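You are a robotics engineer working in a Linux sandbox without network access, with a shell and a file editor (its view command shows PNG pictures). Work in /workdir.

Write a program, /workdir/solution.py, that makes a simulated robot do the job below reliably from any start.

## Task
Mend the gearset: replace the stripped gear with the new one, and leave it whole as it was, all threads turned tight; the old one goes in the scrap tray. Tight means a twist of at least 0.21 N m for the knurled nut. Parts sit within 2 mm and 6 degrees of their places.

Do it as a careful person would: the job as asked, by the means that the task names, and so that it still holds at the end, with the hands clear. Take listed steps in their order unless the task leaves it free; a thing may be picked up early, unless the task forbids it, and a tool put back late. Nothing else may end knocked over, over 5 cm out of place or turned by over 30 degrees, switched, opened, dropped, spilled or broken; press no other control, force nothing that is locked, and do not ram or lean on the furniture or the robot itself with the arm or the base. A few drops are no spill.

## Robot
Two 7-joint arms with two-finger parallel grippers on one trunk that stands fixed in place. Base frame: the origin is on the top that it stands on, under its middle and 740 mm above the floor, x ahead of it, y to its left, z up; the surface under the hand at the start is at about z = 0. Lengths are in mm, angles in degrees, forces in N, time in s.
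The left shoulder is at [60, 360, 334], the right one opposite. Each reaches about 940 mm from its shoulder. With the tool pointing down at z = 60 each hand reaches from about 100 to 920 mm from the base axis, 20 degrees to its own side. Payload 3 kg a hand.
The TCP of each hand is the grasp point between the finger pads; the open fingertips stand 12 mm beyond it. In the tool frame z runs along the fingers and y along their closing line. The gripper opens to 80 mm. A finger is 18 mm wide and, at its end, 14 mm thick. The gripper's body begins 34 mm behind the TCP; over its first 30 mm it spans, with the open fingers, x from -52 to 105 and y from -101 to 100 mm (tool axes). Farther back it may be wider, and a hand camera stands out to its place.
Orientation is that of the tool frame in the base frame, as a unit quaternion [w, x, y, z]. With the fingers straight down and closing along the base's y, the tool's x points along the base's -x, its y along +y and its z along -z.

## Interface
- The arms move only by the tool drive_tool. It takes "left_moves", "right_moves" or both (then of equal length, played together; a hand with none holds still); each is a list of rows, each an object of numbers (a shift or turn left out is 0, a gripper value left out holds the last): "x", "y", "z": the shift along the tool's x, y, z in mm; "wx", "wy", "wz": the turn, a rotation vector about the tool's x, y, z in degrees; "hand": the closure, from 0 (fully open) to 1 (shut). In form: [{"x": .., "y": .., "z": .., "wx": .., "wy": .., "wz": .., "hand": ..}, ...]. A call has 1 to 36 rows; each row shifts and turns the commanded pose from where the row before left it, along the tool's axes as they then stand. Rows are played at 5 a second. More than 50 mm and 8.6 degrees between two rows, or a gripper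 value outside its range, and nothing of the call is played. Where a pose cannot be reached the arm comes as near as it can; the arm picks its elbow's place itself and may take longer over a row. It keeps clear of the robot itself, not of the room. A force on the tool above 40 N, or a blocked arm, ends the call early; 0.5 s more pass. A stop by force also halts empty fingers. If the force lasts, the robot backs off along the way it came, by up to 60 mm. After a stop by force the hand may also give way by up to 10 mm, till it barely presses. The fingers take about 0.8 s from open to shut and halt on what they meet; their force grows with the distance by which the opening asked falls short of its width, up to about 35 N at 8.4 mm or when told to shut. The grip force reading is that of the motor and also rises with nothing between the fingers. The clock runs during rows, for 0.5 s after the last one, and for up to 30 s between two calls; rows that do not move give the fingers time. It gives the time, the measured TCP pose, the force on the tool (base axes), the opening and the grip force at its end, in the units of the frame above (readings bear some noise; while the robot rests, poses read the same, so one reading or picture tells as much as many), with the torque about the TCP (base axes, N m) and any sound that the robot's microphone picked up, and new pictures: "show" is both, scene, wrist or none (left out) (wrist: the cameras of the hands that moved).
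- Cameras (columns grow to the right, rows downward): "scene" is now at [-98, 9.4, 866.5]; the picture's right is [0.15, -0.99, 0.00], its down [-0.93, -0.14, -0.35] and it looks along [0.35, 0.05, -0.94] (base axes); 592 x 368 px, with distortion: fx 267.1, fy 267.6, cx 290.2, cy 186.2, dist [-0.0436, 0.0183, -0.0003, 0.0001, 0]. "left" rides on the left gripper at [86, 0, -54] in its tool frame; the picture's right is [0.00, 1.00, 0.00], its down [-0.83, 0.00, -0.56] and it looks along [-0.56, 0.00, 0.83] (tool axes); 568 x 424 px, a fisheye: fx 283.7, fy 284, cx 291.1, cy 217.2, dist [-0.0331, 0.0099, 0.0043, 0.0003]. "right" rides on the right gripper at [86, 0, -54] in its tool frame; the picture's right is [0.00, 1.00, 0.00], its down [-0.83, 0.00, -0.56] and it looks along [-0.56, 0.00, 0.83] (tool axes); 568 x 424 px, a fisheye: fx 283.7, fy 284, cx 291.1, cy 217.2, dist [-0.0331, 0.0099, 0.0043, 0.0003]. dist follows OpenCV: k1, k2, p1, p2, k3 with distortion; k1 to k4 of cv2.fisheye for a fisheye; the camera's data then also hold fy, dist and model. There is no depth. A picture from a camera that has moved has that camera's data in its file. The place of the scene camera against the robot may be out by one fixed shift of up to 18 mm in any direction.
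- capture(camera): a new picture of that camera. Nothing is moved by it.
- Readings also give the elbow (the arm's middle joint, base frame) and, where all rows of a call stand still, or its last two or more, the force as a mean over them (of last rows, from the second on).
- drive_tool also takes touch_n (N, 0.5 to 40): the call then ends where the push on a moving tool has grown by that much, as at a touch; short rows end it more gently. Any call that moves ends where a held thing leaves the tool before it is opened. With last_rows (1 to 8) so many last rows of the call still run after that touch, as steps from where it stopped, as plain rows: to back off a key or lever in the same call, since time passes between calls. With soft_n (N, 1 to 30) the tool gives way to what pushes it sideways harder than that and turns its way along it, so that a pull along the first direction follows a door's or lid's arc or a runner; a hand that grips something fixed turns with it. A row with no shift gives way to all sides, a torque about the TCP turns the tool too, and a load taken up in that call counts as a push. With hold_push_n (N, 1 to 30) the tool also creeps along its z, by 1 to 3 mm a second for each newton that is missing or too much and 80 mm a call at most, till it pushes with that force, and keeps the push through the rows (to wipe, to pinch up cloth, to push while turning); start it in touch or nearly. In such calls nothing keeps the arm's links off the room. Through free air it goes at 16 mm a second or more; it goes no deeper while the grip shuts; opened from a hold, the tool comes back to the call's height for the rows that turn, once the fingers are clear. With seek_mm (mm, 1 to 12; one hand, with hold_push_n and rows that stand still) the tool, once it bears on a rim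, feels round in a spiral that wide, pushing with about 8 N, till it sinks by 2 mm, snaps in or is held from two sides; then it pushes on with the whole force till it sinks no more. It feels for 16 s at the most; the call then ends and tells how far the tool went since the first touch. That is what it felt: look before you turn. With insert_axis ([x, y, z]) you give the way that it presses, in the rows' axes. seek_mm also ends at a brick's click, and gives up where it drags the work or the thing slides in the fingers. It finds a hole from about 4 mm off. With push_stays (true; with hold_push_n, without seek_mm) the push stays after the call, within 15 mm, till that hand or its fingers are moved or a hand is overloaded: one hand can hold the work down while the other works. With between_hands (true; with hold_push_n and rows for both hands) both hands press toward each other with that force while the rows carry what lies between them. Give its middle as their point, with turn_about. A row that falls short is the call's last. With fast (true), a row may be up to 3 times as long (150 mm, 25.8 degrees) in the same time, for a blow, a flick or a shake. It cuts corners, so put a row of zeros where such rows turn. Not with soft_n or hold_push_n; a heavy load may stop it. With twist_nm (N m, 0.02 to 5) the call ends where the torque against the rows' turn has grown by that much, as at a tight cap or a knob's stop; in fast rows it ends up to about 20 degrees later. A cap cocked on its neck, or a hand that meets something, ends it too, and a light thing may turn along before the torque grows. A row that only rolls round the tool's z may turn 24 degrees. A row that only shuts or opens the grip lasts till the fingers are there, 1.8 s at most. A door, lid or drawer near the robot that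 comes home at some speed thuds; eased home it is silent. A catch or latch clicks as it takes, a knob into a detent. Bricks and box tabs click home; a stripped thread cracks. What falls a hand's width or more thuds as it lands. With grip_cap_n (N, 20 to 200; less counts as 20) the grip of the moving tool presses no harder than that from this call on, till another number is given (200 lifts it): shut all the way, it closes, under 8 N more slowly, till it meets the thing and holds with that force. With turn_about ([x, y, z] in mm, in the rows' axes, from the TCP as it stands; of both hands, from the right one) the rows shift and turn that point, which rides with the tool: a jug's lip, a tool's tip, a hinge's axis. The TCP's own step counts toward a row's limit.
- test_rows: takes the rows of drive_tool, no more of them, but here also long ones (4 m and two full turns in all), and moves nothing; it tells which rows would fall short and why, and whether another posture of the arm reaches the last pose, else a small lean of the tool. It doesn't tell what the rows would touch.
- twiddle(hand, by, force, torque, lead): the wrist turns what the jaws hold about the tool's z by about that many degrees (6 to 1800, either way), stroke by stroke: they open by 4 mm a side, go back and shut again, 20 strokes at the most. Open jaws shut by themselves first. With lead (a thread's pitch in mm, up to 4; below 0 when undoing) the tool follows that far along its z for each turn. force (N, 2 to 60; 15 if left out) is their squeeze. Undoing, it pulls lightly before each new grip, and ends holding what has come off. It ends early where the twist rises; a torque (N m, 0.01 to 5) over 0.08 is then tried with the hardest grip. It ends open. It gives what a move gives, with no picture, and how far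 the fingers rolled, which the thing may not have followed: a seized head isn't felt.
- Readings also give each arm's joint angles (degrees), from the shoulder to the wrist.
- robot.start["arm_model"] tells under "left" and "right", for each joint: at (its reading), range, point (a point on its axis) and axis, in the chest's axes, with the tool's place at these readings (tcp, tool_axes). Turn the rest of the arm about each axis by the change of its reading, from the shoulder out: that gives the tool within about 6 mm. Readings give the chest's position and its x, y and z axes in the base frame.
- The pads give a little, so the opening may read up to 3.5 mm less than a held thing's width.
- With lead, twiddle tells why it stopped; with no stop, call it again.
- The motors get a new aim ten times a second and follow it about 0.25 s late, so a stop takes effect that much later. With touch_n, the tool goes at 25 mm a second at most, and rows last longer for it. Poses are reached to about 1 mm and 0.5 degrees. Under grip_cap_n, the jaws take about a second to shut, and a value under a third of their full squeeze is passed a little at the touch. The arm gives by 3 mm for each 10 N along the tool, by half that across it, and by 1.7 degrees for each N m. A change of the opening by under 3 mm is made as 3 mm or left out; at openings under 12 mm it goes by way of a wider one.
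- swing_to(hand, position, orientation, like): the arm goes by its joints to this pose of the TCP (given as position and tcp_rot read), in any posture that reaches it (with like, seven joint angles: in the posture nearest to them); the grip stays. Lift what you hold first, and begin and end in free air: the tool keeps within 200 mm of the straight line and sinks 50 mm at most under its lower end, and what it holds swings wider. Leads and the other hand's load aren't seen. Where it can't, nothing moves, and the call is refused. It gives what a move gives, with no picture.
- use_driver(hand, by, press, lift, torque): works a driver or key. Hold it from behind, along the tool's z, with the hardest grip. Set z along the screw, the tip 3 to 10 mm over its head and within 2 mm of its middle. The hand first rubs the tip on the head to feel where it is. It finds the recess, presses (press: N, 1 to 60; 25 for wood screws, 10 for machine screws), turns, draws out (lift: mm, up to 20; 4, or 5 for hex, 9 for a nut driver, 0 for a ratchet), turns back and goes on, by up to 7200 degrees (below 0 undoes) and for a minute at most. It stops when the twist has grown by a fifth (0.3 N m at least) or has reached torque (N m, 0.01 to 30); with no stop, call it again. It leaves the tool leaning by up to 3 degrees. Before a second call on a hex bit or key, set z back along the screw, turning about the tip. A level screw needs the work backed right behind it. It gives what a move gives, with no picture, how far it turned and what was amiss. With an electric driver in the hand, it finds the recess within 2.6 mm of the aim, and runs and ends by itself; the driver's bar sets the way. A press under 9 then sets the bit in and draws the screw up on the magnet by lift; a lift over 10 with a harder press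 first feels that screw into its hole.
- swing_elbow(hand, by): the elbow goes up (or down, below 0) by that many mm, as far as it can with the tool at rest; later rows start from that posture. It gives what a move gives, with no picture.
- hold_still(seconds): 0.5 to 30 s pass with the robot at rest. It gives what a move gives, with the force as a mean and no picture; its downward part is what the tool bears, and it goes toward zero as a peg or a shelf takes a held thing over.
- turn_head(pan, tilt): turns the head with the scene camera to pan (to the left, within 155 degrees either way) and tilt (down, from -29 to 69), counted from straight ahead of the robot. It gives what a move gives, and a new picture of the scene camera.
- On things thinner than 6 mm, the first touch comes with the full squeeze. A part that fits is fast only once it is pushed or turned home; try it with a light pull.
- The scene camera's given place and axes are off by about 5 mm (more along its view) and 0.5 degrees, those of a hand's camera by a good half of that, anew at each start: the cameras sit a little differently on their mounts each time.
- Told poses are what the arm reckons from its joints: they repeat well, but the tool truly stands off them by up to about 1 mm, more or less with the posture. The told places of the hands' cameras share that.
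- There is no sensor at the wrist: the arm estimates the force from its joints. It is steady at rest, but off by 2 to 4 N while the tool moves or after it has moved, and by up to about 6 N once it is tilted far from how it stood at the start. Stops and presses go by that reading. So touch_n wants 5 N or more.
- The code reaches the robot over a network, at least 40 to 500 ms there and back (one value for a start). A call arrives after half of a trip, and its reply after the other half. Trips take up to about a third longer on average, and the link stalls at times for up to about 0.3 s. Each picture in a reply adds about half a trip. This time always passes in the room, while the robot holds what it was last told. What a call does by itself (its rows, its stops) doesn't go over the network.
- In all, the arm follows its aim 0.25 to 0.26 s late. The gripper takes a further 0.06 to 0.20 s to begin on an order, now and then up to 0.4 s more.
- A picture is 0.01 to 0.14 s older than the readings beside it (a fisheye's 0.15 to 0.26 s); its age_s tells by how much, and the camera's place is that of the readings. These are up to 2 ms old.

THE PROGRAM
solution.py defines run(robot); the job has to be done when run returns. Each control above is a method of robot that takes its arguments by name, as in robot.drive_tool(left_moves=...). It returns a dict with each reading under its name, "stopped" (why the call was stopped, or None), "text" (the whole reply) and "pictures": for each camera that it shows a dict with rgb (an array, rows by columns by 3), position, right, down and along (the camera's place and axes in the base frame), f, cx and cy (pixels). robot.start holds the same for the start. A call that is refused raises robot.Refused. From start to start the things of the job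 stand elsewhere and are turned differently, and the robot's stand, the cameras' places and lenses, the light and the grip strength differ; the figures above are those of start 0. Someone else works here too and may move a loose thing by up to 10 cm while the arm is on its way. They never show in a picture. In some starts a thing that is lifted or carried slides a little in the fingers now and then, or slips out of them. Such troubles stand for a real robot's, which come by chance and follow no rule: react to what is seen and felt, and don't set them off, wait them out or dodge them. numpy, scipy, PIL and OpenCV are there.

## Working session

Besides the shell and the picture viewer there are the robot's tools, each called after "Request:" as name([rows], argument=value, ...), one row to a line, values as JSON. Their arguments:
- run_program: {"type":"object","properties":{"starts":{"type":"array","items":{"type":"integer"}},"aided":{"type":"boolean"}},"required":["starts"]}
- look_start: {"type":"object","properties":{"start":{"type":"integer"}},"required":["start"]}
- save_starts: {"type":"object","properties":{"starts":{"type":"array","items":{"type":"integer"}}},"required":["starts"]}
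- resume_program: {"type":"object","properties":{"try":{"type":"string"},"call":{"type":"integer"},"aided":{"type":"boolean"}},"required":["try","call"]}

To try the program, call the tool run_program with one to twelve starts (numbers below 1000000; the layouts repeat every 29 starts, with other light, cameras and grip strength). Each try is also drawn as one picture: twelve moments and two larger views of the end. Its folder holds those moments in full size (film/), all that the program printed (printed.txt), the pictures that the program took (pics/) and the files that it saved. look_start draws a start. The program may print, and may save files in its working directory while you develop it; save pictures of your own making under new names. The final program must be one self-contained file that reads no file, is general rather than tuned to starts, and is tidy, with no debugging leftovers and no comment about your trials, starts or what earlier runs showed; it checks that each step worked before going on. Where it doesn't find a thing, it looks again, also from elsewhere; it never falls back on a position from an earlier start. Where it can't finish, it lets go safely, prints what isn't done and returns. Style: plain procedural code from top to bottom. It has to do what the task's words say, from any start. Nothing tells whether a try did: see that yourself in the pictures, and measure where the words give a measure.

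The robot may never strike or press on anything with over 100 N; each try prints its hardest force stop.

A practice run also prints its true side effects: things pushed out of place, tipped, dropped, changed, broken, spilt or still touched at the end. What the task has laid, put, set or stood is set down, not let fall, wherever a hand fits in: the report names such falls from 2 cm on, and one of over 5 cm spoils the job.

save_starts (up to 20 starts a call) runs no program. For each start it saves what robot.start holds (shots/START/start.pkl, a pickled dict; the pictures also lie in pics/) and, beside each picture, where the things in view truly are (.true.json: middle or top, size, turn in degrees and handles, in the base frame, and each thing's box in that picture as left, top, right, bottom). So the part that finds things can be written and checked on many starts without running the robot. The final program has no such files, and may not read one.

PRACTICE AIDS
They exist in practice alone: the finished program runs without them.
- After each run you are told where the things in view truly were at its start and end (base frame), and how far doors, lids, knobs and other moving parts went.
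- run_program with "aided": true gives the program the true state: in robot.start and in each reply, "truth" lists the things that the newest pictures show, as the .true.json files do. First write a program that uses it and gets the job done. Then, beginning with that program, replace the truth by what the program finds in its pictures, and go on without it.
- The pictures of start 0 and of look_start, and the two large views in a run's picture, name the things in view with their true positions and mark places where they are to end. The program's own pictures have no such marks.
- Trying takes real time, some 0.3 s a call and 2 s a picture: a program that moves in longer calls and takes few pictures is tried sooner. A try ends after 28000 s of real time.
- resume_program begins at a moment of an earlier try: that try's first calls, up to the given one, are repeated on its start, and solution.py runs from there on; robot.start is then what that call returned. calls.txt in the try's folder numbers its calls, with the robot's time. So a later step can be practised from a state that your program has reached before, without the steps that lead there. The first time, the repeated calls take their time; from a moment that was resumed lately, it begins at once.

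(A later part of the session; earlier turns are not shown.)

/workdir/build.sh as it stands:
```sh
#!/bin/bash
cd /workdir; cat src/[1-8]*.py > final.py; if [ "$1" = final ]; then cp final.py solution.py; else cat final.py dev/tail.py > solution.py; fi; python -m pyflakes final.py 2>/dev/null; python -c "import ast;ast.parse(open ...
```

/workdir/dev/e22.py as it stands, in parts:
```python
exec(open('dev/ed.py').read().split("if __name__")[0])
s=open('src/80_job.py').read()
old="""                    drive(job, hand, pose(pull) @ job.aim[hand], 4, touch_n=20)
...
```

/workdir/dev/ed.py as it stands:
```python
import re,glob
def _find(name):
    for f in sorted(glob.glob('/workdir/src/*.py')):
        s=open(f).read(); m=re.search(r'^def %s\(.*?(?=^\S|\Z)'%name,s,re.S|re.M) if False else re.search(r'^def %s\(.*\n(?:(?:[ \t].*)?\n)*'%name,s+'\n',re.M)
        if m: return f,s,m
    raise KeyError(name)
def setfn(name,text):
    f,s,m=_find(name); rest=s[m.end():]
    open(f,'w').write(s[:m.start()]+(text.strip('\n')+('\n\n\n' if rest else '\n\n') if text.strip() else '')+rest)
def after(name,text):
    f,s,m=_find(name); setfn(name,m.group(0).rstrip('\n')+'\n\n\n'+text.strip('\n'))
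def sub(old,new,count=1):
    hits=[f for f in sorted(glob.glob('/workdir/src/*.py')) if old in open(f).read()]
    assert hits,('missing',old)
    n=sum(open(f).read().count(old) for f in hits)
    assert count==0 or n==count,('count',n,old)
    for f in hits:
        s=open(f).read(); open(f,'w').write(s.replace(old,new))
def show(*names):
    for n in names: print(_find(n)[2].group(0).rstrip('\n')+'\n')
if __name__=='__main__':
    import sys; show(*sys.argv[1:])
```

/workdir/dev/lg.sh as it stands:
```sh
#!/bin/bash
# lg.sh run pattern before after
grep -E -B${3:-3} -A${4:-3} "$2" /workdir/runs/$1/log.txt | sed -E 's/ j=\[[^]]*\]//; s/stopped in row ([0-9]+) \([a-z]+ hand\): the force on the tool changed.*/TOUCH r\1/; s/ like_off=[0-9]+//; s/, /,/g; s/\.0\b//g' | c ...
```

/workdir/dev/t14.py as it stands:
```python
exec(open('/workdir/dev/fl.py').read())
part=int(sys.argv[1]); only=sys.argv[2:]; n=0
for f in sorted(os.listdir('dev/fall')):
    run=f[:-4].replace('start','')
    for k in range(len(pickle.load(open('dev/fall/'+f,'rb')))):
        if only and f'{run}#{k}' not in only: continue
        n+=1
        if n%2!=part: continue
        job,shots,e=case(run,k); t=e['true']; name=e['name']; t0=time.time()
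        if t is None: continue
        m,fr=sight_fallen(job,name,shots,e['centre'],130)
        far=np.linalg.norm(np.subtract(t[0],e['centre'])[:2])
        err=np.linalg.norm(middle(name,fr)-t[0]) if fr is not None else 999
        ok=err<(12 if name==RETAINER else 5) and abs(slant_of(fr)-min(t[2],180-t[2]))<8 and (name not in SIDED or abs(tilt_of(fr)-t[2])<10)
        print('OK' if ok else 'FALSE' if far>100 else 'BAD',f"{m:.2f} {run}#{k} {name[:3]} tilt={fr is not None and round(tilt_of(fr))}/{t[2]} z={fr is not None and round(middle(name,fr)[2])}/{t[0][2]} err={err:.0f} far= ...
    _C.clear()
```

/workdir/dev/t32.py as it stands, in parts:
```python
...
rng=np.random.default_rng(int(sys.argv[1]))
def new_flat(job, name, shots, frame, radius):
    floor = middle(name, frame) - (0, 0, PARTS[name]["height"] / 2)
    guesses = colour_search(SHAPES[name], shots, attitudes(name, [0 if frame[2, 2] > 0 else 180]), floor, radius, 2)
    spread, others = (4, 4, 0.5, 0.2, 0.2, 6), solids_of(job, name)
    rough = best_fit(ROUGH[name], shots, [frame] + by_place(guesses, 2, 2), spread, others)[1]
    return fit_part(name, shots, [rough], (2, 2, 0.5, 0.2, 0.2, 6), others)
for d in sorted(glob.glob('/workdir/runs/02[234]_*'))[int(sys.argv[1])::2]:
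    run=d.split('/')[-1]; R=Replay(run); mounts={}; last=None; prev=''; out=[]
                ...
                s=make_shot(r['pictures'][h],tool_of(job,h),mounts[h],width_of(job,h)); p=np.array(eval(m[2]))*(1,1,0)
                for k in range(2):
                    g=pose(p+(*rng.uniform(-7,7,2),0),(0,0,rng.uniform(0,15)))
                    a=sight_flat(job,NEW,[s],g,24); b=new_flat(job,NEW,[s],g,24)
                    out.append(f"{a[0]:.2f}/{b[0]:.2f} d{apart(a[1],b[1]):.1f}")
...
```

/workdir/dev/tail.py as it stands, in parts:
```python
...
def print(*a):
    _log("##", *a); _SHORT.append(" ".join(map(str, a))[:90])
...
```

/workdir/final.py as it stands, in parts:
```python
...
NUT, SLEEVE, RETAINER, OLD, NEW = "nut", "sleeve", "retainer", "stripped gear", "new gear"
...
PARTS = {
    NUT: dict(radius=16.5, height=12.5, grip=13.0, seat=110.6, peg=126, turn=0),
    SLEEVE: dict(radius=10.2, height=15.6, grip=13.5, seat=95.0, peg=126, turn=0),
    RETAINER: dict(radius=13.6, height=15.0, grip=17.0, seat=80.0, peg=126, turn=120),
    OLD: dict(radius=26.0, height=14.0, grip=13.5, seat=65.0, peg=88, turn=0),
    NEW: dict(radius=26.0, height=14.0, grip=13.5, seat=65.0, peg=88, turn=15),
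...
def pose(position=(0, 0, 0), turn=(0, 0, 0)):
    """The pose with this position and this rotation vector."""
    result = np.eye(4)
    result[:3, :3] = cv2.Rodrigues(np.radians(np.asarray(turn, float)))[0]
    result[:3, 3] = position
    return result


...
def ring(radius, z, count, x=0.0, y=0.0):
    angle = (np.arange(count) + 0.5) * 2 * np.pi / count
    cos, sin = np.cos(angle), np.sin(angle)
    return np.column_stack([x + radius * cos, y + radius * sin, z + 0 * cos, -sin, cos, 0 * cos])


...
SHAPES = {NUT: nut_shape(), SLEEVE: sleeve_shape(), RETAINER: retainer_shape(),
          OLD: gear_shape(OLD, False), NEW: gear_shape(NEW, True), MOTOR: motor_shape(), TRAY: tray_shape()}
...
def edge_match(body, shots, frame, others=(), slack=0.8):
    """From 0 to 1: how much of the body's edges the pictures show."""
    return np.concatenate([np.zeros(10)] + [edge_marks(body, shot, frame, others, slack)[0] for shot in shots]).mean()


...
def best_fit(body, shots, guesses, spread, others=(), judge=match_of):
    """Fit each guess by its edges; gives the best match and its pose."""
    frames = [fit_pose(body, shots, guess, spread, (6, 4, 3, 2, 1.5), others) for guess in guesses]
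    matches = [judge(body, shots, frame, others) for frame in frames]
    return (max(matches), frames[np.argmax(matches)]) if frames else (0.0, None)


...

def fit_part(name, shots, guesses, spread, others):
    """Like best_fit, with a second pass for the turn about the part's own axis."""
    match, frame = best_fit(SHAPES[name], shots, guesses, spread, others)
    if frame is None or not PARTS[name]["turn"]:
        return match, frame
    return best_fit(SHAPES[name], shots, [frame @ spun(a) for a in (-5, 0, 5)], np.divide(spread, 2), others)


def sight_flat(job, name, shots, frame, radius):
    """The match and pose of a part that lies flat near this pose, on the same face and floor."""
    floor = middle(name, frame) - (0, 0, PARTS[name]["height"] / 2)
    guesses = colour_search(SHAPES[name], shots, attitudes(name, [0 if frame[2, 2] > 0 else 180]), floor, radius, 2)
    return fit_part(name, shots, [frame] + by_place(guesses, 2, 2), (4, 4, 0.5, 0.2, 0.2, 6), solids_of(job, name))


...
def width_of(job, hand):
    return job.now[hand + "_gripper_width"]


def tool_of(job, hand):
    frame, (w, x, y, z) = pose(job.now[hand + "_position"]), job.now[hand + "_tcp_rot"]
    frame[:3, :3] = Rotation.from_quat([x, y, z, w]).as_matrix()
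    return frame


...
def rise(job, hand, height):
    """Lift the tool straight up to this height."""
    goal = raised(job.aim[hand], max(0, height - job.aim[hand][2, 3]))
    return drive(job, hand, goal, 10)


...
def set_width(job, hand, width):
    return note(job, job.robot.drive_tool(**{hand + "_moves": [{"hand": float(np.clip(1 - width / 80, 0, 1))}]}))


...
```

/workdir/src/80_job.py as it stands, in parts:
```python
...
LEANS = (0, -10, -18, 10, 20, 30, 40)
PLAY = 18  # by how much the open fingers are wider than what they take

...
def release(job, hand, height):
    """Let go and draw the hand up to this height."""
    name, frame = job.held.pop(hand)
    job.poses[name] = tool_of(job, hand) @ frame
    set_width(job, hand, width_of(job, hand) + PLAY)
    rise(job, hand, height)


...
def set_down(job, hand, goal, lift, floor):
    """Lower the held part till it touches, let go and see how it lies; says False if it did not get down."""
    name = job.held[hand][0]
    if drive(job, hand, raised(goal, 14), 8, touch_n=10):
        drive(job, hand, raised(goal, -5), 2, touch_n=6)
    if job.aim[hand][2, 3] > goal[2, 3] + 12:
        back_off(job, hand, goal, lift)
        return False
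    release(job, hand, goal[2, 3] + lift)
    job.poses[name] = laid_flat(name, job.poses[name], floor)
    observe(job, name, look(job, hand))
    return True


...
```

```bash
cd /workdir && python - <<'E'
s=open('dev/t32.py').read()
a=s.index('def new_flat'); b=s.index('for d in sorted')
s=s[:a]+'''_fp=fit_part
def fpA(name, shots, guesses, spread, others):
    match, frame = best_fit(SHAPES[name], shots, guesses, spread, others)
    shifts = [(0, 0, 0)] + list(ring(3, 0, 6)[:, :3]) * (name == NEW)
    return best_fit(SHAPES[name], shots, [frame @ pose(shift, (0, 0, a)) for a in (-5, 0, 5) for shift in shifts], np.divide(spread, 2), others)
def fpB(name, shots, guesses, spread, others):
    match, frame = best_fit(SHAPES[name], shots, guesses, spread, others)
    aside = np.arange(-4.5, 5, 1.5)
    guesses = [frame @ pose((x, y, 0), (0, 0, turn)) for x in aside for y in aside for turn in (-6, -3, 0, 3, 6)]
    guesses.sort(key=lambda guess: -edge_match(SHAPES[name], shots, guess, others, 1.2))
    return best_fit(SHAPES[name], shots, guesses[:3], np.divide(spread, 2), others)
def var(f,*a):
    globals()['fit_part']=f; t=time.time(); r=sight_flat(*a); T[f.__name__]=time.time()-t; return r
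T={}
'''+s[b:]
s=s.replace("a=sight_flat(job,NEW,[s],g,24); b=new_flat(job,NEW,[s],g,24)","a=var(fpA,job,NEW,[s],g,24); b=var(fpB,job,NEW,[s],g,24)").replace("range(2):\n                    g","range(1):\n                    g")+"print(T)\n"
open('dev/t32.py','w').write(s)
E
python dev/t32.py 0 > dev/o0.txt & python dev/t32.py 1 > dev/o1.txt; wait; cat dev/o0.txt dev/o1.txt | sed 's/^[a-z]*[0-9]* *//' | tr '\n' ' '
```

```text
0.81/0.81 d0.0 0.79/0.79 d0.0 0.70/0.70 d0.0 0.71/0.71 d0.0 0.27/0.27 d0.0 0.69/0.69 d0.0 0.69/0.69 d0.0 0.71/0.71 d0.1 0.80/0.80 d0.0 0.66/0.65 d0.0 0.66/0.66 d0.0 0.73/0.73 d0.0 0.72/0.71 d0.1 0.72/0.72 d0.0 0.64/0.63 d0.0 0.65/0.65 d0.1 0.69/0.70 d0.0 0.68/0.68 d0.0 0.69/0.69 d0.0 0.69/0.69 d0.1 0.67/0.66 d0.1 0.68/0.68 d0.0 0.68/0.68 d0.1 0.68/0.68 d0.1 0.66/0.66 d0.0 0.00/0.00 d5.0 0.68/0.68 d0.0 0.75/0.75 d0.0 0.63/0.63 d0.0 0.69/0.68 d0.1 0.66/0.66 d0.0 0.66/0.66 d0.1 0.64/0.64 d0.0 0.69/0.69 d0.0 0.69/0.69 d0.1 0.79/0.79 d0.0 0.75/0.75 d0.0 0.70/0.69 d0.0 0.70/0.70 d0.0 0.70/0.70 d0.0  0.67/0.67 d0.0 0.69/0.69 d0.0 {'fpA': 0.4701240062713623, 'fpB': 0.6394391059875488} 0.75/0.75 d0.1 0.68/0.68 d0.0 0.72/0.71 d0.0 0.70/0.70 d0.0 0.71/0.71 d0.0  0.68/0.67 d0.1 0.68/0.68 d0.0 0.67/0.67 d0.1 0.67/0.67 d0.1 0.63/0.63 d0.0 0.67/0.67 d0.1 0.71/0.71 d0.0 0.65/0.65 d0.1 0.74/0.74 d0.0 0.69/0.69 d0.0 0.71/0.71 d0.0 0.71/0.71 d0.0 0.70/0.70 d0.0 0.65/0.65 d0.1 0.67/0.67 d0.0 0.65/0.65 d0.0 0.73/0.72 d0.0 0.71/0.71 d0.0 0.69/0.69 d0.0 0.73/0.73 d0.0 0.73/0.72 d0.0 0.33/0.70 d3.1 0.69/0.70 d0.0 0.66/0.66 d0.0 0.75/0.75 d0.0  {'fpA': 0.5523648262023926, 'fpB': 0.8274328708648682} 
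```

```bash
cd /workdir && cat > dev/e23.py <<'E'
exec(open('dev/ed.py').read().split("if __name__")[0])
setfn('fit_part','''def fit_part(name, shots, guesses, spread, others):
    """Like best_fit, with a second pass for a part whose teeth or arms can lead the fit astray."""
    match, frame = best_fit(SHAPES[name], shots, guesses, spread, others)
    if frame is None or not PARTS[name]["turn"]:
        return match, frame
    aside = np.arange(-4.5, 5, 1.5) if name == NEW else [0]
    guesses = [frame @ pose((x, y, 0), (0, 0, turn)) for x in aside for y in aside for turn in (-6, -3, 0, 3, 6)]
    guesses.sort(key=lambda guess: -edge_match(SHAPES[name], shots, guess, others, 1.2))
    return best_fit(SHAPES[name], shots, guesses[:3], np.divide(spread, 2), others)
''')
setfn('release','''def release(job, hand, height, play=PLAY):
    """Let go and draw the hand up to this height."""
    name, frame = job.held.pop(hand)
    job.poses[name] = tool_of(job, hand) @ frame
    set_width(job, hand, width_of(job, hand) + play)
    rise(job, hand, height)
''')
s=open('src/80_job.py').read()
for a,b in (("        release(job, hand, goal[2, 3] + lift)\n        job.poses[name] = seat_of","        release(job, hand, goal[2, 3] + lift, SEAT_PLAY)\n        job.poses[name] = seat_of"),
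 ("PLAY = 18  # by how much the open fingers are wider than what they take","PLAY, SEAT_PLAY = 18, 7  # by how much the fingers are wider than a part that they take, or leave in its seat")):
    assert a in s; s=s.replace(a,b)
open('src/80_job.py','w').write(s)
E
python dev/e23.py; (python dev/t14.py 0 > dev/o0.txt 2>&1 & python dev/t14.py 1 > dev/o1.txt 2>&1; wait); cat dev/o0.txt dev/o1.txt | awk '{print $1}' | sort | uniq -c; cat dev/o0.txt dev/o1.txt | grep "BAD\|new" | cut -c1-90;  cat dev/o0.txt dev/o1.txt | grep FALSE | sort | tail -3
```

```text
Still running in the background as job /tmp/bash_jobs.1000/735e8a3faafa (pid 10619).
```

```bash
cd /workdir && wc -l dev/o0.txt dev/o1.txt; tail -3 dev/o0.txt dev/o1.txt; ps aux | grep t14 | head; uptime
```

```text
  54 dev/o0.txt
  53 dev/o1.txt
 107 total
agent    10937  0.0  0.0   4320  2688 ?        S    11:07   0:00 grep t14
 11:07:10 up 10:43,  0 users,  load average: 2.19, 2.05, 1.64tail: option used in invalid context -- 3
```

```bash
cd /workdir && cat dev/o0.txt dev/o1.txt | awk '{print $1}' | sort | uniq -c; cat dev/o0.txt dev/o1.txt | grep "BAD\|new" | cut -c1-90 | sort | awk 'NR%2==0' | head -30
```

```text
      3 BAD
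     44 FALSE
     60 OK
BAD 0.18 021_2#9 str tilt=50/90 z=17/23.0 err=77 far=37 6s
FALSE 0.05 021_7#15 new tilt=0/0 z=7/22.0 err=353 far=307 31s
FALSE 0.06 020_42#8 new tilt=15/104 z=10/25.0 err=1165 far=1236 24s
FALSE 0.06 021_7#10 new tilt=21/0 z=12/22.0 err=528 far=543 33s
FALSE 0.08 016_6#5 new tilt=10/0 z=19/7.0 err=260 far=346 34s
FALSE 0.09 020_42#0 new tilt=52/104 z=81/25.0 err=652 far=618 42s
FALSE 0.10 020_42#3 new tilt=6/104 z=40/25.0 err=1166 far=1205 23s
FALSE 0.11 016_6#4 new tilt=36/0 z=86/7.0 err=310 far=267 31s
FALSE 0.11 021_11#1 new tilt=11/180 z=86/7.0 err=180 far=192 28s
FALSE 0.12 020_42#5 new tilt=49/104 z=83/25.0 err=717 far=729 31s
FALSE 0.13 020_42#2 new tilt=40/104 z=80/25.0 err=712 far=729 38s
FALSE 0.14 020_42#4 new tilt=55/104 z=79/25.0 err=711 far=687 31s
FALSE 0.16 020_42#7 new tilt=66/104 z=102/25.0 err=648 far=599 29s
FALSE 0.16 021_7#16 new tilt=1/0 z=34/22.0 err=20 far=182 33s
FALSE 0.19 021_11#8 new tilt=45/180 z=82/7.0 err=400 far=380 25s
OK 0.47 021_11#4 new tilt=0/180 z=7/7.0 err=2 far=162 27s
OK 0.55 021_7#21 new tilt=2/0 z=21/22.0 err=1 far=138 35s
OK 0.62 021_7#2 new tilt=1/0 z=21/22.0 err=1 far=131 43s
OK 0.64 021_7#12 new tilt=1/0 z=22/22.0 err=1 far=108 35s
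OK 0.65 021_7#3 new tilt=0/0 z=22/22.0 err=1 far=5 33s
OK 0.66 021_11#2 new tilt=0/180 z=7/7.0 err=1 far=91 32s
OK 0.66 021_7#17 new tilt=0/0 z=22/22.0 err=1 far=8 26s
OK 0.67 021_0#3 new tilt=0/0 z=7/7.0 err=1 far=1 27s
OK 0.69 021_1#1 new tilt=0/0 z=7/7.0 err=1 far=1 35s
OK 0.70 021_0#0 new tilt=0/0 z=8/7.0 err=1 far=96 39s
OK 0.71 016_6#1 new tilt=0/0 z=7/7.0 err=0 far=1 26s
OK 0.73 021_4#3 new tilt=0/0 z=7/7.0 err=0 far=0 36s
OK 0.76 020_62#0 new tilt=0/0 z=6/7.0 err=1 far=9 28s
OK 0.76 021_11#6 new tilt=0/180 z=7/7.0 err=1 far=2 19s
```

```bash
cd /workdir && pkill -f t14.py; sed -i 's/    if frame is None or not PARTS\[name\]\["turn"\]:/    if match < 0.1 or not PARTS[name]["turn"]:/' src/40_find.py && grep -n 'match < 0.1 or' src/40_find.py; cat src/20_shapes.py | sed -n 1,54p; sed -n 1,94p src/30_fit.py
```

```text
185:    if match < 0.1 or not PARTS[name]["turn"]:

# ---------------------------------------------------------------- shapes
# A shape has edges (rows of point and tangent), drums whose outline depends on the view,
# convex solids that hide things (rows of planes), patches (points of a known colour) and
# a halo (a colour that is not to be seen round it).

def ring(radius, z, count, x=0.0, y=0.0):
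    angle = (np.arange(count) + 0.5) * 2 * np.pi / count
    cos, sin = np.cos(angle), np.sin(angle)
    return np.column_stack([x + radius * cos, y + radius * sin, z + 0 * cos, -sin, cos, 0 * cos])


def line(start, end, count):
    start, run = np.array(start, float), np.subtract(end, start)
    along = (np.arange(count)[:, None] + 0.5) / count
    return np.hstack([start + along * run, np.tile(run / np.linalg.norm(run), (count, 1))])


def outline(half_x, half_y, z, count, short=0):
    """The sides of a rectangle, each stopping short of the corners."""
    x, y = half_x - short, half_y - short
    return np.vstack([line((-x, s * half_y, z), (x, s * half_y, z), count) for s in (1, -1)]
                     + [line((s * half_x, -y, z), (s * half_x, y, z), count) for s in (1, -1)])


def drum(radius, low, high, x=0.0, y=0.0):
    normals = ring(1, 0, 16)[:, :3]
    sides = np.column_stack([normals, normals @ (x, y, 0) + 0.98 * radius - 0.2])
    return np.vstack([sides, (0, 0, 1, high - 0.3), (0, 0, -1, -low - 0.3)])


def block(low, high):
    return np.vstack([np.column_stack([np.eye(3), np.subtract(high, 0.3)]),
                      np.column_stack([-np.eye(3), -np.add(low, 0.3)])])


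def moved_edges(frame, edges):
    return np.hstack([carried(frame, edges[:, :3]), edges[:, 3:] @ frame[:3, :3].T])


def moved_solid(frame, solid):
    normals = solid[:, :3] @ frame[:3, :3].T
    return np.column_stack([normals, solid[:, 3] + normals @ frame[:3, 3]])


def shape(edges, solids, patches, drums=(), halo=None):
    return SimpleNamespace(edges=np.vstack(edges), solids=solids, drums=drums, halo=halo,
                           patches={colour: np.vstack(rows)[:, :3] for colour, rows in patches.items()})


def sleeve_shape():
    edges = [ring(r, z, n) for z in (0, 15.6) for r, n in ((10.2, 48), (6.2, 16))]
    faces = [ring(8.2, z, 16) for z in (0, 15.6)] + [ring(10.2, 7.8, 24)]
    return shape(edges, [drum(10.2, 0, 15.6)], {"red": faces}, [(10.2, 0, 15.6)], "red")

def combined(placed):
    """One shape out of several (shape, frame) pairs; the frames only turn about z."""
    patches, drums = {}, []
    for body, frame in placed:
        drums += [(radius, low + frame[2, 3], high + frame[2, 3]) for radius, low, high in body.drums]
        for colour, points in body.patches.items():
            patches.setdefault(colour, []).append(carried(frame, points))
    return shape([moved_edges(frame, body.edges) for body, frame in placed],
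                 [moved_solid(frame, solid) for body, frame in placed for solid in body.solids], patches, drums)


# ---------------------------------------------------------------- pictures

def make_shot(picture, tool, mount, width):
    """A hand camera's picture with its pose, its slopes and colours, and what the hand hides of it."""
    smooth = cv2.GaussianBlur(picture["rgb"].astype(np.float32), (0, 0), 0.7)
    shot = SimpleNamespace(lens=picture, tool=tool, camera=tool @ mount, smooth=smooth,
                           slopes=[cv2.Sobel(smooth, cv2.CV_32F, dx, 1 - dx, ksize=1) / 2 for dx in (1, 0)],
                           blockers=[moved_solid(tool, solid) for solid in hand_solids(width)])
    v, u = np.mgrid[2:smooth.shape[0]:4, 2:smooth.shape[1]:4]
    u, v = (u - picture["cx"]) / picture["f"], (v - picture["cy"]) / picture["fy"]
    angle = np.hypot(u, v) * (1 + 0.025 * (u * u + v * v))
    rays = np.dstack([u * np.sinc(angle / np.pi), v * np.sinc(angle / np.pi), np.cos(angle)])
    behind = hidden(carried(shot.camera, 300 * rays.reshape(-1, 3)), shot.camera[:3, 3], shot.blockers)
    shot.hand_mask = cv2.resize(behind.reshape(u.shape).astype(np.float32), smooth.shape[1::-1])
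    shot.colours = {colour: share * (1 - shot.hand_mask) for colour, share in colour_maps(shot).items()}
    return shot


def ramp(values, zero, one):
    return np.clip((values - zero) / (one - zero), 0, 1)


def colour_maps(shot):
    """For each colour a picture from 0 to 1. Colours are measured against the bench's wood."""
    logs = np.log(shot.smooth + 2)
    tones = np.dstack([logs[..., 0] - logs[..., 1], logs[..., 2] - logs[..., 1], logs[..., 1]])
    spots = project(shot, np.mgrid[60:500:10, -450:450:10, 0:1].reshape(3, -1).T)
    bench = sample(tones, spots[None])[0][in_picture(shot, spots)]
    for some in (bench, tones[::4, ::4].reshape(-1, 3), np.tile((0.29, -0.38, 4.3), (99, 1))):
        wood = some[(np.abs(some[:, 0] - 0.3) < 0.17) & (np.abs(some[:, 1] + 0.42) < 0.25) & (some[:, 2] > 3.3)]
        if len(wood) > 50:
            break
    red, blue, light = np.moveaxis((tones - np.median(wood, 0)).astype(np.float32), 2, 0)
    green = -red - 0.42 * blue
    maps = {"wood": ramp(np.abs(green), 0.14, 0.08) * ramp(blue, 0.23, 0.15) * ramp(light, -1.4, -1.0),
            "brass": ramp(green, 0.07, 0.13) * ramp(blue, 0.2, 0.05),
            "red": ramp(red, 0.15, 0.35),
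            "grey": ramp(blue, 0.12, 0.24) * ramp(red, 0, -0.12)}
    maps["white"] = maps["grey"] * ramp(light, -0.3, 0.1)
    maps["black"] = np.maximum(maps["grey"], ramp(light, -0.8, -1.2)) * ramp(light, 0.1, -0.4) * (1 - maps["red"])
    return maps


def pixels(lens, points):
    """Project points, given in the camera's frame, through its fisheye lens."""
    x, y, z = np.moveaxis(points, -1, 0)
    off = np.hypot(x, y) + 1e-9
    angle = np.arctan2(off, z)
    scale = angle * np.polyval([*lens["dist"][::-1], 1], angle ** 2) / off
    return np.stack([lens["f"] * x * scale + lens["cx"], lens["fy"] * y * scale + lens["cy"]], -1)


def project(shot, points):
    return pixels(shot.lens, carried(inverse(shot.camera), points))


def in_picture(shot, spots):
    height, width = shot.smooth.shape[:2]
    u, v = spots[..., 0], spots[..., 1]
    inside = (u > 4) & (u < width - 5) & (v > 4) & (v < height - 5)
    return inside & (np.hypot(u - shot.lens["cx"], v - shot.lens["cy"]) < 1.02 * shot.lens["f"])


def sample(image, spots, how=cv2.INTER_LINEAR):
    """The image's values at an array (two axes and u, v) of pixel positions."""
    return cv2.remap(image, spots.astype(np.float32), None, how)


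def hidden(points, eye, solids):
    """Which points the eye cannot see for the solids."""
    result = np.zeros(len(points), bool)
    for solid in solids:
        rate = (eye - points) @ solid[:, :3].T
        crossing = (solid[:, 3] - points @ solid[:, :3].T) / np.where(np.abs(rate) < 1e-9, 1e-9, rate)
        result |= np.where(rate < 0, crossing, 0).max(1).clip(0) < np.where(rate < 0, 1, crossing).min(1).clip(None, 1)
    return result


def in_sight(shot, body, frame, points, others):
    """Which of the body's points the shot shows, with the body at this frame."""
    eye, world = shot.camera[:3, 3], carried(frame, points)
    seen = in_picture(shot, project(shot, world)) & ~hidden(points, carried(inverse(frame), eye)[0], body.solids)
```

```bash
cd /workdir && ./build.sh && awk 'length>120' final.py | wc -l
```

```text
1952 final.py
0
```

Request:
run_program(starts=[122,123,124,125,126,127,128,129,130,131,132,133])

```text
start 122: the program ran to its end; ended at 673 s after 332 calls; force stops 0; side effects: none; picture: runs/028_start122/film.png
truly, at the start (base frame, mm): new gear middle [194.0, -254.0, 7.0], turned -106.0 degrees; planet gear middle [263.0, -71.0, 72.0], turned -90.0 degrees; planet gear middle [263.0, -9.0, 72.0], turned -90.0 degrees; retainer plate middle [236.0, -40.0, 87.0], turned -90.0 degrees; knurled nut middle [245.0, -40.0, 117.0], turned -90.0 degrees; stripped gear middle [209.0, -40.0, 72.0], turned -90.0 degrees; scrap top [263.0, 152.0, 4.0], turned -96.0 degrees; lid middle [690.0, 320.0, 153.0], turned -90.0 degrees; gear leaflet middle [450.0, -19.0, 133.0], turned -94.0 degrees; lubricant can middle [690.0, 320.0, 81.0], turned -90.0 degrees; yellow parts bin middle [620.0, -510.0, 63.0], turned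 -87.0 degrees; scrap tray middle [263.0, 152.0, 14.0], turned -96.0 degrees; enamel mug middle [235.0, -410.0, 40.0], turned -177.0 degrees
truly, at the end (base frame, mm): new gear middle [209.0, -40.0, 72.0], turned -105.0 degrees; planet gear middle [263.0, -71.0, 72.0], turned -90.0 degrees; planet gear middle [263.0, -9.0, 72.0], turned -90.0 degrees; retainer plate middle [250.0, -33.0, 87.0], turned 150.0 degrees; spacer sleeve middle [245.0, -40.0, 103.0], turned -20.0 degrees; knurled nut middle [245.0, -40.0, 117.0], turned 108.0 degrees; stripped gear middle [260.0, 149.0, 11.0], turned 60.0 degrees; scrap top [263.0, 152.0, 4.0], turned -96.0 degrees; lid middle [690.0, 320.0, 153.0], turned -90.0 degrees; lubricant can middle [690.0, 320.0, 81.0], turned -90.0 degrees; yellow parts bin middle [620.0, -510.0, 63.0], turned -87.0 degrees
The gearset is mended. cpu 65

start 123: the program ran to its end; ended at 727 s after 335 calls; force stops 0; side effects: none; picture: runs/028_start123/film.png
truly, at the start (base frame, mm): new gear middle [326.0, -153.0, 7.0], turned -55.0 degrees; planet gear middle [263.0, -71.0, 72.0], turned -90.0 degrees; planet gear middle [263.0, -9.0, 72.0], turned -90.0 degrees; retainer plate middle [236.0, -40.0, 87.0], turned -90.0 degrees; knurled nut middle [245.0, -40.0, 117.0], turned -90.0 degrees; stripped gear middle [209.0, -40.0, 72.0], turned -90.0 degrees; scrap top [275.0, 179.0, 4.0], turned -91.0 degrees; lid middle [690.0, 320.0, 153.0], turned -90.0 degrees; lubricant can middle [690.0, 320.0, 81.0], turned -90.0 degrees; gear leaflet middle [546.0, 16.0, 133.0], turned -105.0 degrees; yellow parts bin middle [620.0, -510.0, 63.0], turned -87.0 degrees; enamel mug middle [235.0, -410.0, 40.0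], turned -177.0 degrees
truly, at the end (base frame, mm): new gear middle [209.0, -40.0, 72.0], turned -30.0 degrees; planet gear middle [263.0, -71.0, 72.0], turned -90.0 degrees; planet gear middle [263.0, -9.0, 72.0], turned -90.0 degrees; retainer plate middle [236.0, -40.0, 87.0], turned -90.0 degrees; spacer sleeve middle [245.0, -40.0, 103.0], turned 38.0 degrees; knurled nut middle [245.0, -40.0, 117.0], turned -80.0 degrees; stripped gear middle [279.0, 178.0, 11.0], turned -120.0 degrees; scrap top [275.0, 179.0, 4.0], turned -91.0 degrees; lid middle [690.0, 320.0, 153.0], turned -90.0 degrees; lubricant can middle [690.0, 320.0, 81.0], turned -90.0 degrees; yellow parts bin middle [620.0, -510.0, 63.0], turned -87.0 degrees
Setback: the nut slipped from the fingers | Setback: the nut slipped from the fingers | The gearset is mended. cpu 88

start 124: the program ran to its end; ended at 772 s after 336 calls; force stops 0; side effects: none; picture: runs/028_start124/film.png
truly, at the start (base frame, mm): new gear middle [181.0, -196.0, 7.0], turned 40.0 degrees; planet gear middle [263.0, -71.0, 72.0], turned -90.0 degrees; planet gear middle [263.0, -9.0, 72.0], turned -90.0 degrees; retainer plate middle [236.0, -40.0, 87.0], turned -90.0 degrees; knurled nut middle [245.0, -40.0, 117.0], turned -90.0 degrees; stripped gear middle [209.0, -40.0, 72.0], turned -90.0 degrees; scrap top [135.0, 141.0, 4.0], turned -80.0 degrees; lid middle [690.0, 320.0, 153.0], turned -90.0 degrees; lubricant can middle [690.0, 320.0, 81.0], turned -90.0 degrees; gear leaflet middle [533.0, -96.0, 133.0], turned -104.0 degrees; yellow parts bin middle [620.0, -510.0, 63.0], turned -87.0 degrees
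truly, at the end (base frame, mm): new gear middle [209.0, -40.0, 72.0], turned -45.0 degrees; planet gear middle [263.0, -71.0, 72.0], turned -90.0 degrees; planet gear middle [263.0, -9.0, 72.0], turned -90.0 degrees; retainer plate middle [236.0, -40.0, 87.0], turned -90.0 degrees; spacer sleeve middle [245.0, -40.0, 103.0], turned -75.0 degrees; knurled nut middle [245.0, -40.0, 117.0], turned -139.0 degrees; stripped gear middle [133.0, 144.0, 11.0], turned -105.0 degrees; scrap top [135.0, 141.0, 4.0], turned -80.0 degrees; lid middle [690.0, 320.0, 153.0], turned -90.0 degrees; lubricant can middle [690.0, 320.0, 81.0], turned -90.0 degrees; yellow parts bin middle [620.0, -510.0, 63.0], turned -87.0 degrees
The gearset is mended. cpu 68

start 125: the program ran to its end; ended at 774 s after 360 calls; force stops 0; side effects: none; picture: runs/028_start125/film.png
truly, at the start (base frame, mm): new gear middle [310.0, -232.0, 7.0], turned 115.0 degrees; planet gear middle [263.0, -71.0, 72.0], turned -90.0 degrees; planet gear middle [263.0, -9.0, 72.0], turned -90.0 degrees; retainer plate middle [236.0, -40.0, 87.0], turned -90.0 degrees; knurled nut middle [245.0, -40.0, 117.0], turned -90.0 degrees; stripped gear middle [209.0, -40.0, 72.0], turned -90.0 degrees; scrap top [320.0, 188.0, 4.0], turned -111.0 degrees; lid middle [690.0, 320.0, 153.0], turned -90.0 degrees; lubricant can middle [690.0, 320.0, 81.0], turned -90.0 degrees; gear leaflet middle [520.0, -168.0, 133.0], turned -71.0 degrees; yellow parts bin middle [620.0, -510.0, 63.0], turned -87.0 degrees
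truly, at the end (base frame, mm): new gear middle [209.0, -40.0, 72.0], turned -180.0 degrees; planet gear middle [263.0, -71.0, 72.0], turned -90.0 degrees; planet gear middle [263.0, -9.0, 72.0], turned -89.0 degrees; retainer plate middle [250.0, -48.0, 87.0], turned 30.0 degrees; spacer sleeve middle [245.0, -40.0, 103.0], turned -139.0 degrees; knurled nut middle [245.0, -40.0, 117.0], turned -94.0 degrees; stripped gear middle [326.0, 184.0, 11.0], turned -135.0 degrees; scrap top [320.0, 188.0, 4.0], turned -111.0 degrees; lid middle [690.0, 320.0, 153.0], turned -90.0 degrees; gear leaflet middle [520.0, -168.0, 133.0], turned -71.0 degrees; lubricant can middle [690.0, 320.0, 81.0], turned -90.0 degrees
Setback: the retainer slipped from the fingers | The gearset is mended. cpu 102

start 126: the program ran to its end; ended at 770 s after 340 calls; force stops 0; side effects: none; picture: runs/028_start126/film.png
truly, at the start (base frame, mm): new gear middle [399.0, -200.0, 7.0], turned 101.0 degrees; planet gear middle [263.0, -71.0, 72.0], turned -90.0 degrees; planet gear middle [263.0, -9.0, 72.0], turned -90.0 degrees; retainer plate middle [236.0, -40.0, 87.0], turned -90.0 degrees; spacer sleeve middle [245.0, -40.0, 103.0], turned -90.0 degrees; knurled nut middle [245.0, -40.0, 117.0], turned -90.0 degrees; stripped gear middle [209.0, -40.0, 72.0], turned -90.0 degrees; scrap top [130.0, 166.0, 4.0], turned -80.0 degrees; lid middle [690.0, 320.0, 153.0], turned -90.0 degrees; lubricant can middle [690.0, 320.0, 81.0], turned -90.0 degrees; gear leaflet middle [439.0, 71.0, 133.0], turned -82.0 degrees; yellow parts bin middle [620.0, -510.0, 63.0], turned -87.0 degrees; enamel mug middle [235.0, -410.0, 40.0], turned -177.0 degrees
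truly, at the end (base frame, mm): new gear middle [208.0, -40.0, 72.0], turned -105.0 degrees; planet gear middle [263.0, -71.0, 72.0], turned -90.0 degrees; planet gear middle [263.0, -9.0, 72.0], turned -90.0 degrees; retainer plate middle [236.0, -40.0, 87.0], turned -90.0 degrees; spacer sleeve middle [245.0, -40.0, 103.0], turned -90.0 degrees; knurled nut middle [245.0, -40.0, 117.0], turned -66.0 degrees; stripped gear middle [128.0, 168.0, 11.0], turned -105.0 degrees; scrap top [130.0, 166.0, 4.0], turned -80.0 degrees; lid middle [690.0, 320.0, 153.0], turned -90.0 degrees; lubricant can middle [690.0, 320.0, 81.0], turned -90.0 degrees; yellow parts bin middle [620.0, -510.0, 63.0], turned -87.0 degrees
Setback: the retainer is not where it was | The gearset is mended. cpu 100

start 127: the program ran to its end; ended at 881 s after 349 calls; force stops 0; side effects: none; picture: runs/028_start127/film.png
truly, at the start (base frame, mm): new gear middle [356.0, 27.0, 7.0], turned 154.0 degrees; planet gear middle [263.0, -71.0, 72.0], turned -90.0 degrees; planet gear middle [263.0, -8.0, 72.0], turned -90.0 degrees; retainer plate middle [236.0, -40.0, 87.0], turned -90.0 degrees; spacer sleeve middle [245.0, -40.0, 103.0], turned -90.0 degrees; knurled nut middle [245.0, -40.0, 117.0], turned -90.0 degrees; stripped gear middle [209.0, -40.0, 72.0], turned -90.0 degrees; scrap top [210.0, 193.0, 4.0], turned -83.0 degrees; lid middle [690.0, 320.0, 153.0], turned -90.0 degrees; lubricant can middle [690.0, 320.0, 81.0], turned -90.0 degrees; gear leaflet middle [525.0, 40.0, 133.0], turned -86.0 degrees
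truly, at the end (base frame, mm): new gear middle [209.0, -40.0, 72.0], turned 14.0 degrees; planet gear middle [263.0, -71.0, 72.0], turned -90.0 degrees; planet gear middle [263.0, -8.0, 72.0], turned -90.0 degrees; retainer plate middle [236.0, -39.0, 87.0], turned -90.0 degrees; spacer sleeve middle [245.0, -40.0, 103.0], turned -1.0 degrees; knurled nut middle [245.0, -40.0, 117.0], turned -124.0 degrees; stripped gear middle [208.0, 192.0, 11.0], turned -90.0 degrees; scrap top [210.0, 193.0, 4.0], turned -83.0 degrees; lid middle [690.0, 320.0, 153.0], turned -90.0 degrees; lubricant can middle [690.0, 320.0, 81.0], turned -90.0 degrees; yellow parts bin middle [620.0, -510.0, 63.0], turned -87.0 degrees
Setback: the new gear is not where it was | The gearset is mended. cpu 120

start 128: the program ran to its end; ended at 856 s after 383 calls; force stops 0; side effects: none; picture: runs/028_start128/film.png
truly, at the start (base frame, mm): new gear middle [45.0, -207.0, 7.0], turned 152.0 degrees; planet gear middle [263.0, -171.0, 72.0], turned -90.0 degrees; planet gear middle [263.0, -108.0, 72.0], turned -90.0 degrees; retainer plate middle [236.0, -140.0, 87.0], turned -90.0 degrees; knurled nut middle [245.0, -140.0, 117.0], turned -90.0 degrees; stripped gear middle [209.0, -140.0, 72.0], turned -90.0 degrees; scrap top [160.0, 38.0, 4.0], turned -78.0 degrees; yellow parts bin middle [620.0, -610.0, 63.0], turned -87.0 degrees; enamel mug middle [235.0, -510.0, 40.0], turned -177.0 degrees; gear leaflet middle [512.0, -172.0, 133.0], turned -96.0 degrees; lid middle [690.0, 220.0, 153.0], turned -90.0 degrees; lubricant can middle [690.0, 220.0, 81.0], turned -90.0 degrees
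truly, at the end (base frame, mm): new gear middle [209.0, -140.0, 72.0], turned 90.0 degrees; planet gear middle [263.0, -171.0, 72.0], turned -90.0 degrees; planet gear middle [263.0, -108.0, 72.0], turned -90.0 degrees; retainer plate middle [236.0, -140.0, 87.0], turned -90.0 degrees; spacer sleeve middle [245.0, -140.0, 103.0], turned -73.0 degrees; knurled nut middle [245.0, -140.0, 117.0], turned 54.0 degrees; stripped gear middle [163.0, 38.0, 11.0], turned -90.0 degrees; scrap top [160.0, 38.0, 4.0], turned -78.0 degrees; lid middle [690.0, 220.0, 153.0], turned -90.0 degrees; gear leaflet middle [512.0, -172.0, 133.0], turned -96.0 degrees
Setback: the nut is not where it was | The gearset is mended. cpu 107

start 129: the program ran to its end; ended at 1035 s after 508 calls; force stops 0; side effects: none; picture: runs/028_start129/film.png
truly, at the start (base frame, mm): new gear middle [39.0, -87.0, 7.0], turned -10.0 degrees; planet gear middle [213.0, -21.0, 72.0], turned -90.0 degrees; planet gear middle [213.0, 41.0, 72.0], turned -90.0 degrees; retainer plate middle [186.0, 10.0, 87.0], turned -90.0 degrees; knurled nut middle [195.0, 10.0, 117.0], turned -90.0 degrees; stripped gear middle [159.0, 10.0, 72.0], turned -90.0 degrees; scrap top [190.0, 228.0, 4.0], turned -106.0 degrees; lid middle [640.0, 370.0, 153.0], turned -90.0 degrees; lubricant can middle [640.0, 370.0, 81.0], turned -90.0 degrees; gear leaflet middle [377.0, -13.0, 133.0], turned -90.0 degrees
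truly, at the end (base frame, mm): new gear middle [159.0, 10.0, 72.0], turned -121.0 degrees; planet gear middle [213.0, -21.0, 72.0], turned -90.0 degrees; planet gear middle [213.0, 41.0, 72.0], turned -90.0 degrees; retainer plate middle [200.0, 18.0, 87.0], turned 150.0 degrees; spacer sleeve middle [195.0, 10.0, 103.0], turned -23.0 degrees; knurled nut middle [195.0, 10.0, 117.0], turned -109.0 degrees; stripped gear middle [192.0, 226.0, 11.0], turned -134.0 degrees; scrap top [190.0, 228.0, 4.0], turned -106.0 degrees; lid middle [640.0, 370.0, 153.0], turned -90.0 degrees; lubricant can middle [640.0, 370.0, 81.0], turned -90.0 degrees; yellow parts bin middle [572.0, -458.0, 63.0], turned -87.0 degrees
Setback: the sleeve is not where it was | The gearset is mended. cpu 137

start 130: the program ran to its end; ended at 765 s after 338 calls; force stops 0; side effects: none; picture: runs/028_start130/film.png
truly, at the start (base frame, mm): new gear middle [120.0, -52.0, 7.0], turned 43.0 degrees; planet gear middle [263.0, -21.0, 72.0], turned -90.0 degrees; planet gear middle [263.0, 41.0, 72.0], turned -90.0 degrees; retainer plate middle [236.0, 10.0, 87.0], turned -90.0 degrees; spacer sleeve middle [245.0, 10.0, 103.0], turned -90.0 degrees; knurled nut middle [245.0, 10.0, 117.0], turned -90.0 degrees; stripped gear middle [209.0, 10.0, 72.0], turned -90.0 degrees; scrap top [118.0, 135.0, 4.0], turned -117.0 degrees; lid middle [690.0, 370.0, 153.0], turned -90.0 degrees; gear leaflet middle [521.0, -108.0, 133.0], turned -101.0 degrees; lubricant can middle [690.0, 370.0, 81.0], turned -90.0 degrees
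truly, at the end (base frame, mm): new gear middle [209.0, 10.0, 72.0], turned 60.0 degrees; planet gear middle [263.0, -21.0, 72.0], turned -90.0 degrees; planet gear middle [263.0, 41.0, 72.0], turned -90.0 degrees; retainer plate middle [236.0, 10.0, 87.0], turned -90.0 degrees; spacer sleeve middle [245.0, 10.0, 103.0], turned -33.0 degrees; knurled nut middle [245.0, 10.0, 117.0], turned -99.0 degrees; stripped gear middle [116.0, 135.0, 11.0], turned -90.0 degrees; scrap top [118.0, 135.0, 4.0], turned -117.0 degrees; lid middle [690.0, 370.0, 153.0], turned -90.0 degrees; lubricant can middle [690.0, 370.0, 81.0], turned -90.0 degrees; yellow parts bin middle [620.0, -460.0, 63.0], turned -87.0 degrees
The gearset is mended. cpu 69

start 131: the program ran to its end; ended at 903 s after 345 calls; force stops 1, the hardest at 43 N; side effects: none; picture: runs/028_start131/film.png
truly, at the start (base frame, mm): new gear middle [252.0, -193.0, 7.0], turned -94.0 degrees; planet gear middle [263.0, 29.0, 72.0], turned -90.0 degrees; planet gear middle [263.0, 91.0, 72.0], turned -90.0 degrees; retainer plate middle [236.0, 60.0, 87.0], turned -90.0 degrees; spacer sleeve middle [245.0, 60.0, 103.0], turned -90.0 degrees; knurled nut middle [245.0, 60.0, 117.0], turned -90.0 degrees; stripped gear middle [209.0, 60.0, 72.0], turned -90.0 degrees; scrap top [211.0, 239.0, 4.0], turned -98.0 degrees; lid middle [690.0, 420.0, 153.0], turned -90.0 degrees; gear leaflet middle [427.0, -30.0, 133.0], turned -90.0 degrees; lubricant can middle [690.0, 420.0, 81.0], turned -90.0 degrees
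truly, at the end (base frame, mm): new gear middle [209.0, 60.0, 72.0], turned 135.0 degrees; planet gear middle [263.0, 29.0, 72.0], turned -90.0 degrees; planet gear middle [263.0, 91.0, 72.0], turned -90.0 degrees; retainer plate middle [236.0, 60.0, 87.0], turned -90.0 degrees; spacer sleeve middle [245.0, 60.0, 103.0], turned -151.0 degrees; knurled nut middle [245.0, 60.0, 117.0], turned 70.0 degrees; stripped gear middle [210.0, 240.0, 11.0], turned -105.0 degrees; scrap top [211.0, 239.0, 4.0], turned -98.0 degrees; lid middle [690.0, 420.0, 153.0], turned -90.0 degrees; lubricant can middle [690.0, 420.0, 81.0], turned -90.0 degrees; yellow parts bin middle [620.0, -410.0, 63.0], turned -87.0 degrees
The gearset is mended. cpu 77

start 132: the program ran to its end; ended at 810 s after 359 calls; force stops 0; side effects: none; picture: runs/028_start132/film.png
truly, at the start (base frame, mm): new gear middle [80.0, -72.0, 7.0], turned -66.0 degrees; planet gear middle [263.0, -71.0, 72.0], turned -90.0 degrees; planet gear middle [263.0, -8.0, 72.0], turned -90.0 degrees; retainer plate middle [236.0, -40.0, 87.0], turned -90.0 degrees; spacer sleeve middle [245.0, -40.0, 103.0], turned -90.0 degrees; knurled nut middle [245.0, -40.0, 117.0], turned -90.0 degrees; stripped gear middle [209.0, -40.0, 72.0], turned -90.0 degrees; scrap top [168.0, 144.0, 4.0], turned -87.0 degrees; lid middle [690.0, 320.0, 153.0], turned -90.0 degrees; lubricant can middle [690.0, 320.0, 81.0], turned -90.0 degrees; yellow parts bin middle [620.0, -510.0, 63.0], turned -87.0 degrees; gear leaflet middle [479.0, -31.0, 133.0], turned -90.0 degrees
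truly, at the end (base frame, mm): new gear middle [209.0, -40.0, 72.0], turned -75.0 degrees; planet gear middle [263.0, -71.0, 72.0], turned -90.0 degrees; planet gear middle [263.0, -8.0, 72.0], turned -90.0 degrees; retainer plate middle [250.0, -32.0, 87.0], turned 149.0 degrees; spacer sleeve middle [245.0, -40.0, 103.0], turned 30.0 degrees; knurled nut middle [245.0, -40.0, 117.0], turned -65.0 degrees; stripped gear middle [169.0, 144.0, 11.0], turned -60.0 degrees; scrap top [168.0, 144.0, 4.0], turned -87.0 degrees; lid middle [690.0, 320.0, 153.0], turned -90.0 degrees; lubricant can middle [690.0, 320.0, 81.0], turned -90.0 degrees; yellow parts bin middle [620.0, -510.0, 63.0], turned -87.0 degrees
The gearset is mended. cpu 75

start 133: the program ran to its end; ended at 872 s after 416 calls; force stops 0; side effects: none; picture: runs/028_start133/film.png
truly, at the start (base frame, mm): new gear middle [95.0, -120.0, 7.0], turned 27.0 degrees; planet gear middle [213.0, -21.0, 72.0], turned -90.0 degrees; planet gear middle [213.0, 41.0, 72.0], turned -90.0 degrees; retainer plate middle [186.0, 10.0, 87.0], turned -90.0 degrees; knurled nut middle [195.0, 10.0, 117.0], turned -90.0 degrees; stripped gear middle [159.0, 10.0, 72.0], turned -90.0 degrees; scrap top [90.0, 196.0, 4.0], turned -58.0 degrees; lid middle [640.0, 370.0, 153.0], turned -90.0 degrees; lubricant can middle [640.0, 370.0, 81.0], turned -90.0 degrees; yellow parts bin middle [572.0, -458.0, 63.0], turned -87.0 degrees
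truly, at the end (base frame, mm): new gear middle [159.0, 10.0, 72.0], turned -150.0 degrees; planet gear middle [213.0, -21.0, 72.0], turned -90.0 degrees; planet gear middle [213.0, 41.0, 72.0], turned -90.0 degrees; retainer plate middle [186.0, 10.0, 87.0], turned -90.0 degrees; spacer sleeve middle [195.0, 10.0, 103.0], turned -136.0 degrees; knurled nut middle [195.0, 10.0, 117.0], turned -140.0 degrees; stripped gear middle [100.0, 185.0, 11.0], turned 165.0 degrees; scrap top [90.0, 196.0, 4.0], turned -58.0 degrees; lid middle [640.0, 370.0, 153.0], turned -90.0 degrees; lubricant can middle [640.0, 370.0, 81.0], turned -90.0 degrees; yellow parts bin middle [572.0, -458.0, 63.0], turned -87.0 degrees
The gearset is mended. cpu 96
```

```bash
cd /workdir && dev/lg.sh 028_start131 "seek_mm" 12 8 260 | cut -c1-260 | head -40; grep -h "seek_mm" runs/028_*/log.txt | wc -l
```

```text
226 drive l t=513 p=[252,-192.3,73.9] w=50.5 F=[1,-2,0]  
   > rank left 24->12 cost 39 at [208,60,78]
227 swing r t=516 p=[488.6,-376.2,408.9] w=68.8 F=[-3,-1,-1]  
228 swing l t=521 p=[208.8,60,154.9] w=50.4 F=[2,-0,0]  
230 drive l t=523 p=[209,59.9,154.8] w=50.4 F=[2,-0,1] {'show': 'wrist'} 
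   > measure_hold new gear m=0.45 [-0.1,-0.1,17.4] axis [-0.1,0.1] world [208.8,59.9,137.4] yaw -134.5 tilt 0.1 true None
   > register [244.6,60,-0.5] yaw -0.1 tilt 0 m=0.69
   > tooth_phase -0.1
   > tooth_phase -0.1
231 drive l t=525 p=[208.6,60,159] w=50.4 F=[2,-1,0]  
232 drive l t=528 p=[208.7,59.9,109.3] w=50.4 F=[1,-1,0] {'touch_n': 10} 
233 drive l t=530 p=[209.2,60.1,101.1] w=50.4 F=[2,-2,1] {'touch_n': 8} TOUCH r6
234 drive l t=538 p=[209.4,60.6,76.3] w=50.6 F=[3,0,5] {'hold_push_n': 10,'seek_mm': 3,'insert_axis': [0.002255472219500638,-0.0038610965034182017,0.9999900023394528]} stopped in row 3 (left hand): the force on the tool passed its limit at 43 N (the readings a
235 drive l t=540 p=[209.6,60.5,83.1] w=50.6 F=[2,-1,-1]  
236 drive l t=541 p=[209.7,60.6,83] w=57.6 F=[2,-1,-0]  
237 drive l t=544 p=[209.5,61.2,159.5] w=57.6 F=[2,-0,1]  
238 drive l t=545 p=[209.4,61.1,159.2] w=57.6 F=[2,-0,1] {'show': 'wrist'} 
   > register [244.3,60.2,-0.5] yaw -0.1 tilt 0 m=0.68
   > best_fit new gear m=0.70 [208.2,60.4,64.4] yaw -0.1 tilt 0.6 true None
   > best_fit new gear m=0.70 [208.2,60.4,64.4] yaw -0 tilt 0.7 true None
   > rank left 336->547 cost 50 at [442,292,17]
6
```

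```bash
cd /workdir && for s in 126 128 129; do echo == $s; dev/lg.sh 028_start$s "## Setback" 3 0 130; grep "inspect" runs/028_start$s/log.txt | cut -c1-120; done; for s in 129 133; do grep -c "test_rows" runs/028_start$s/log.txt; grep -c REFUSED runs/028_start$s/log.txt; done
```

```text
== 126
223 swing l t=431 p=[339.7,-291.8,76.6] w=45.4 F=[1,-1,0]  
225 drive l t=432 p=[340,-291.6,77] w=45.4 F=[1,-1,0] {'show': 'wrist'} 
   > best_fit retainer m=0.03 [364.4,-299.7,0.1] yaw 67.4 tilt 0 true None
## Setback: the retainer is not where it was
   > inspect retainer at [340.0, -291.0, 0.0] False None true None
   > inspect retainer at [413.0, -296.0, -0.0] True [413.3, -295.5, 0.2] yaw 2.2 tilt 0.0 true None
== 128
309 swing l t=580 p=[319.4,9.7,73.7] w=51.1 F=[-0,-2,0]  
311 drive l t=581 p=[319.5,9.5,73.9] w=51.1 F=[0,-2,0] {'show': 'wrist'} 
   > best_fit nut m=0.00 [319.5,10,0.3] yaw -0 tilt 0 true None
## Setback: the nut is not where it was
   > inspect nut at [320.0, 10.0, 0.0] False None true None
   > inspect nut at [345.0, 98.0, 0.0] True [345.6, 98.7, -0.1] yaw 0.0 tilt 0.0 true None
== 129
393 swing r t=714 p=[160.2,130,73.2] w=38.4 F=[0,0,2]  
395 drive r t=715 p=[160.2,130,73.2] w=38.4 F=[0,0,2] {'show': 'wrist'} 
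   > best_fit sleeve m=0.04 [162.4,155.6,-0.2] yaw -0 tilt 0 true None
## Setback: the sleeve is not where it was
   > inspect sleeve at [160.0, 130.0, 0.0] False None true None
   > inspect sleeve at [71.0, 98.0, -0.0] True [70.8, 97.6, 0.0] yaw 179.4 tilt 0.0 true None
0
0
0
0
```

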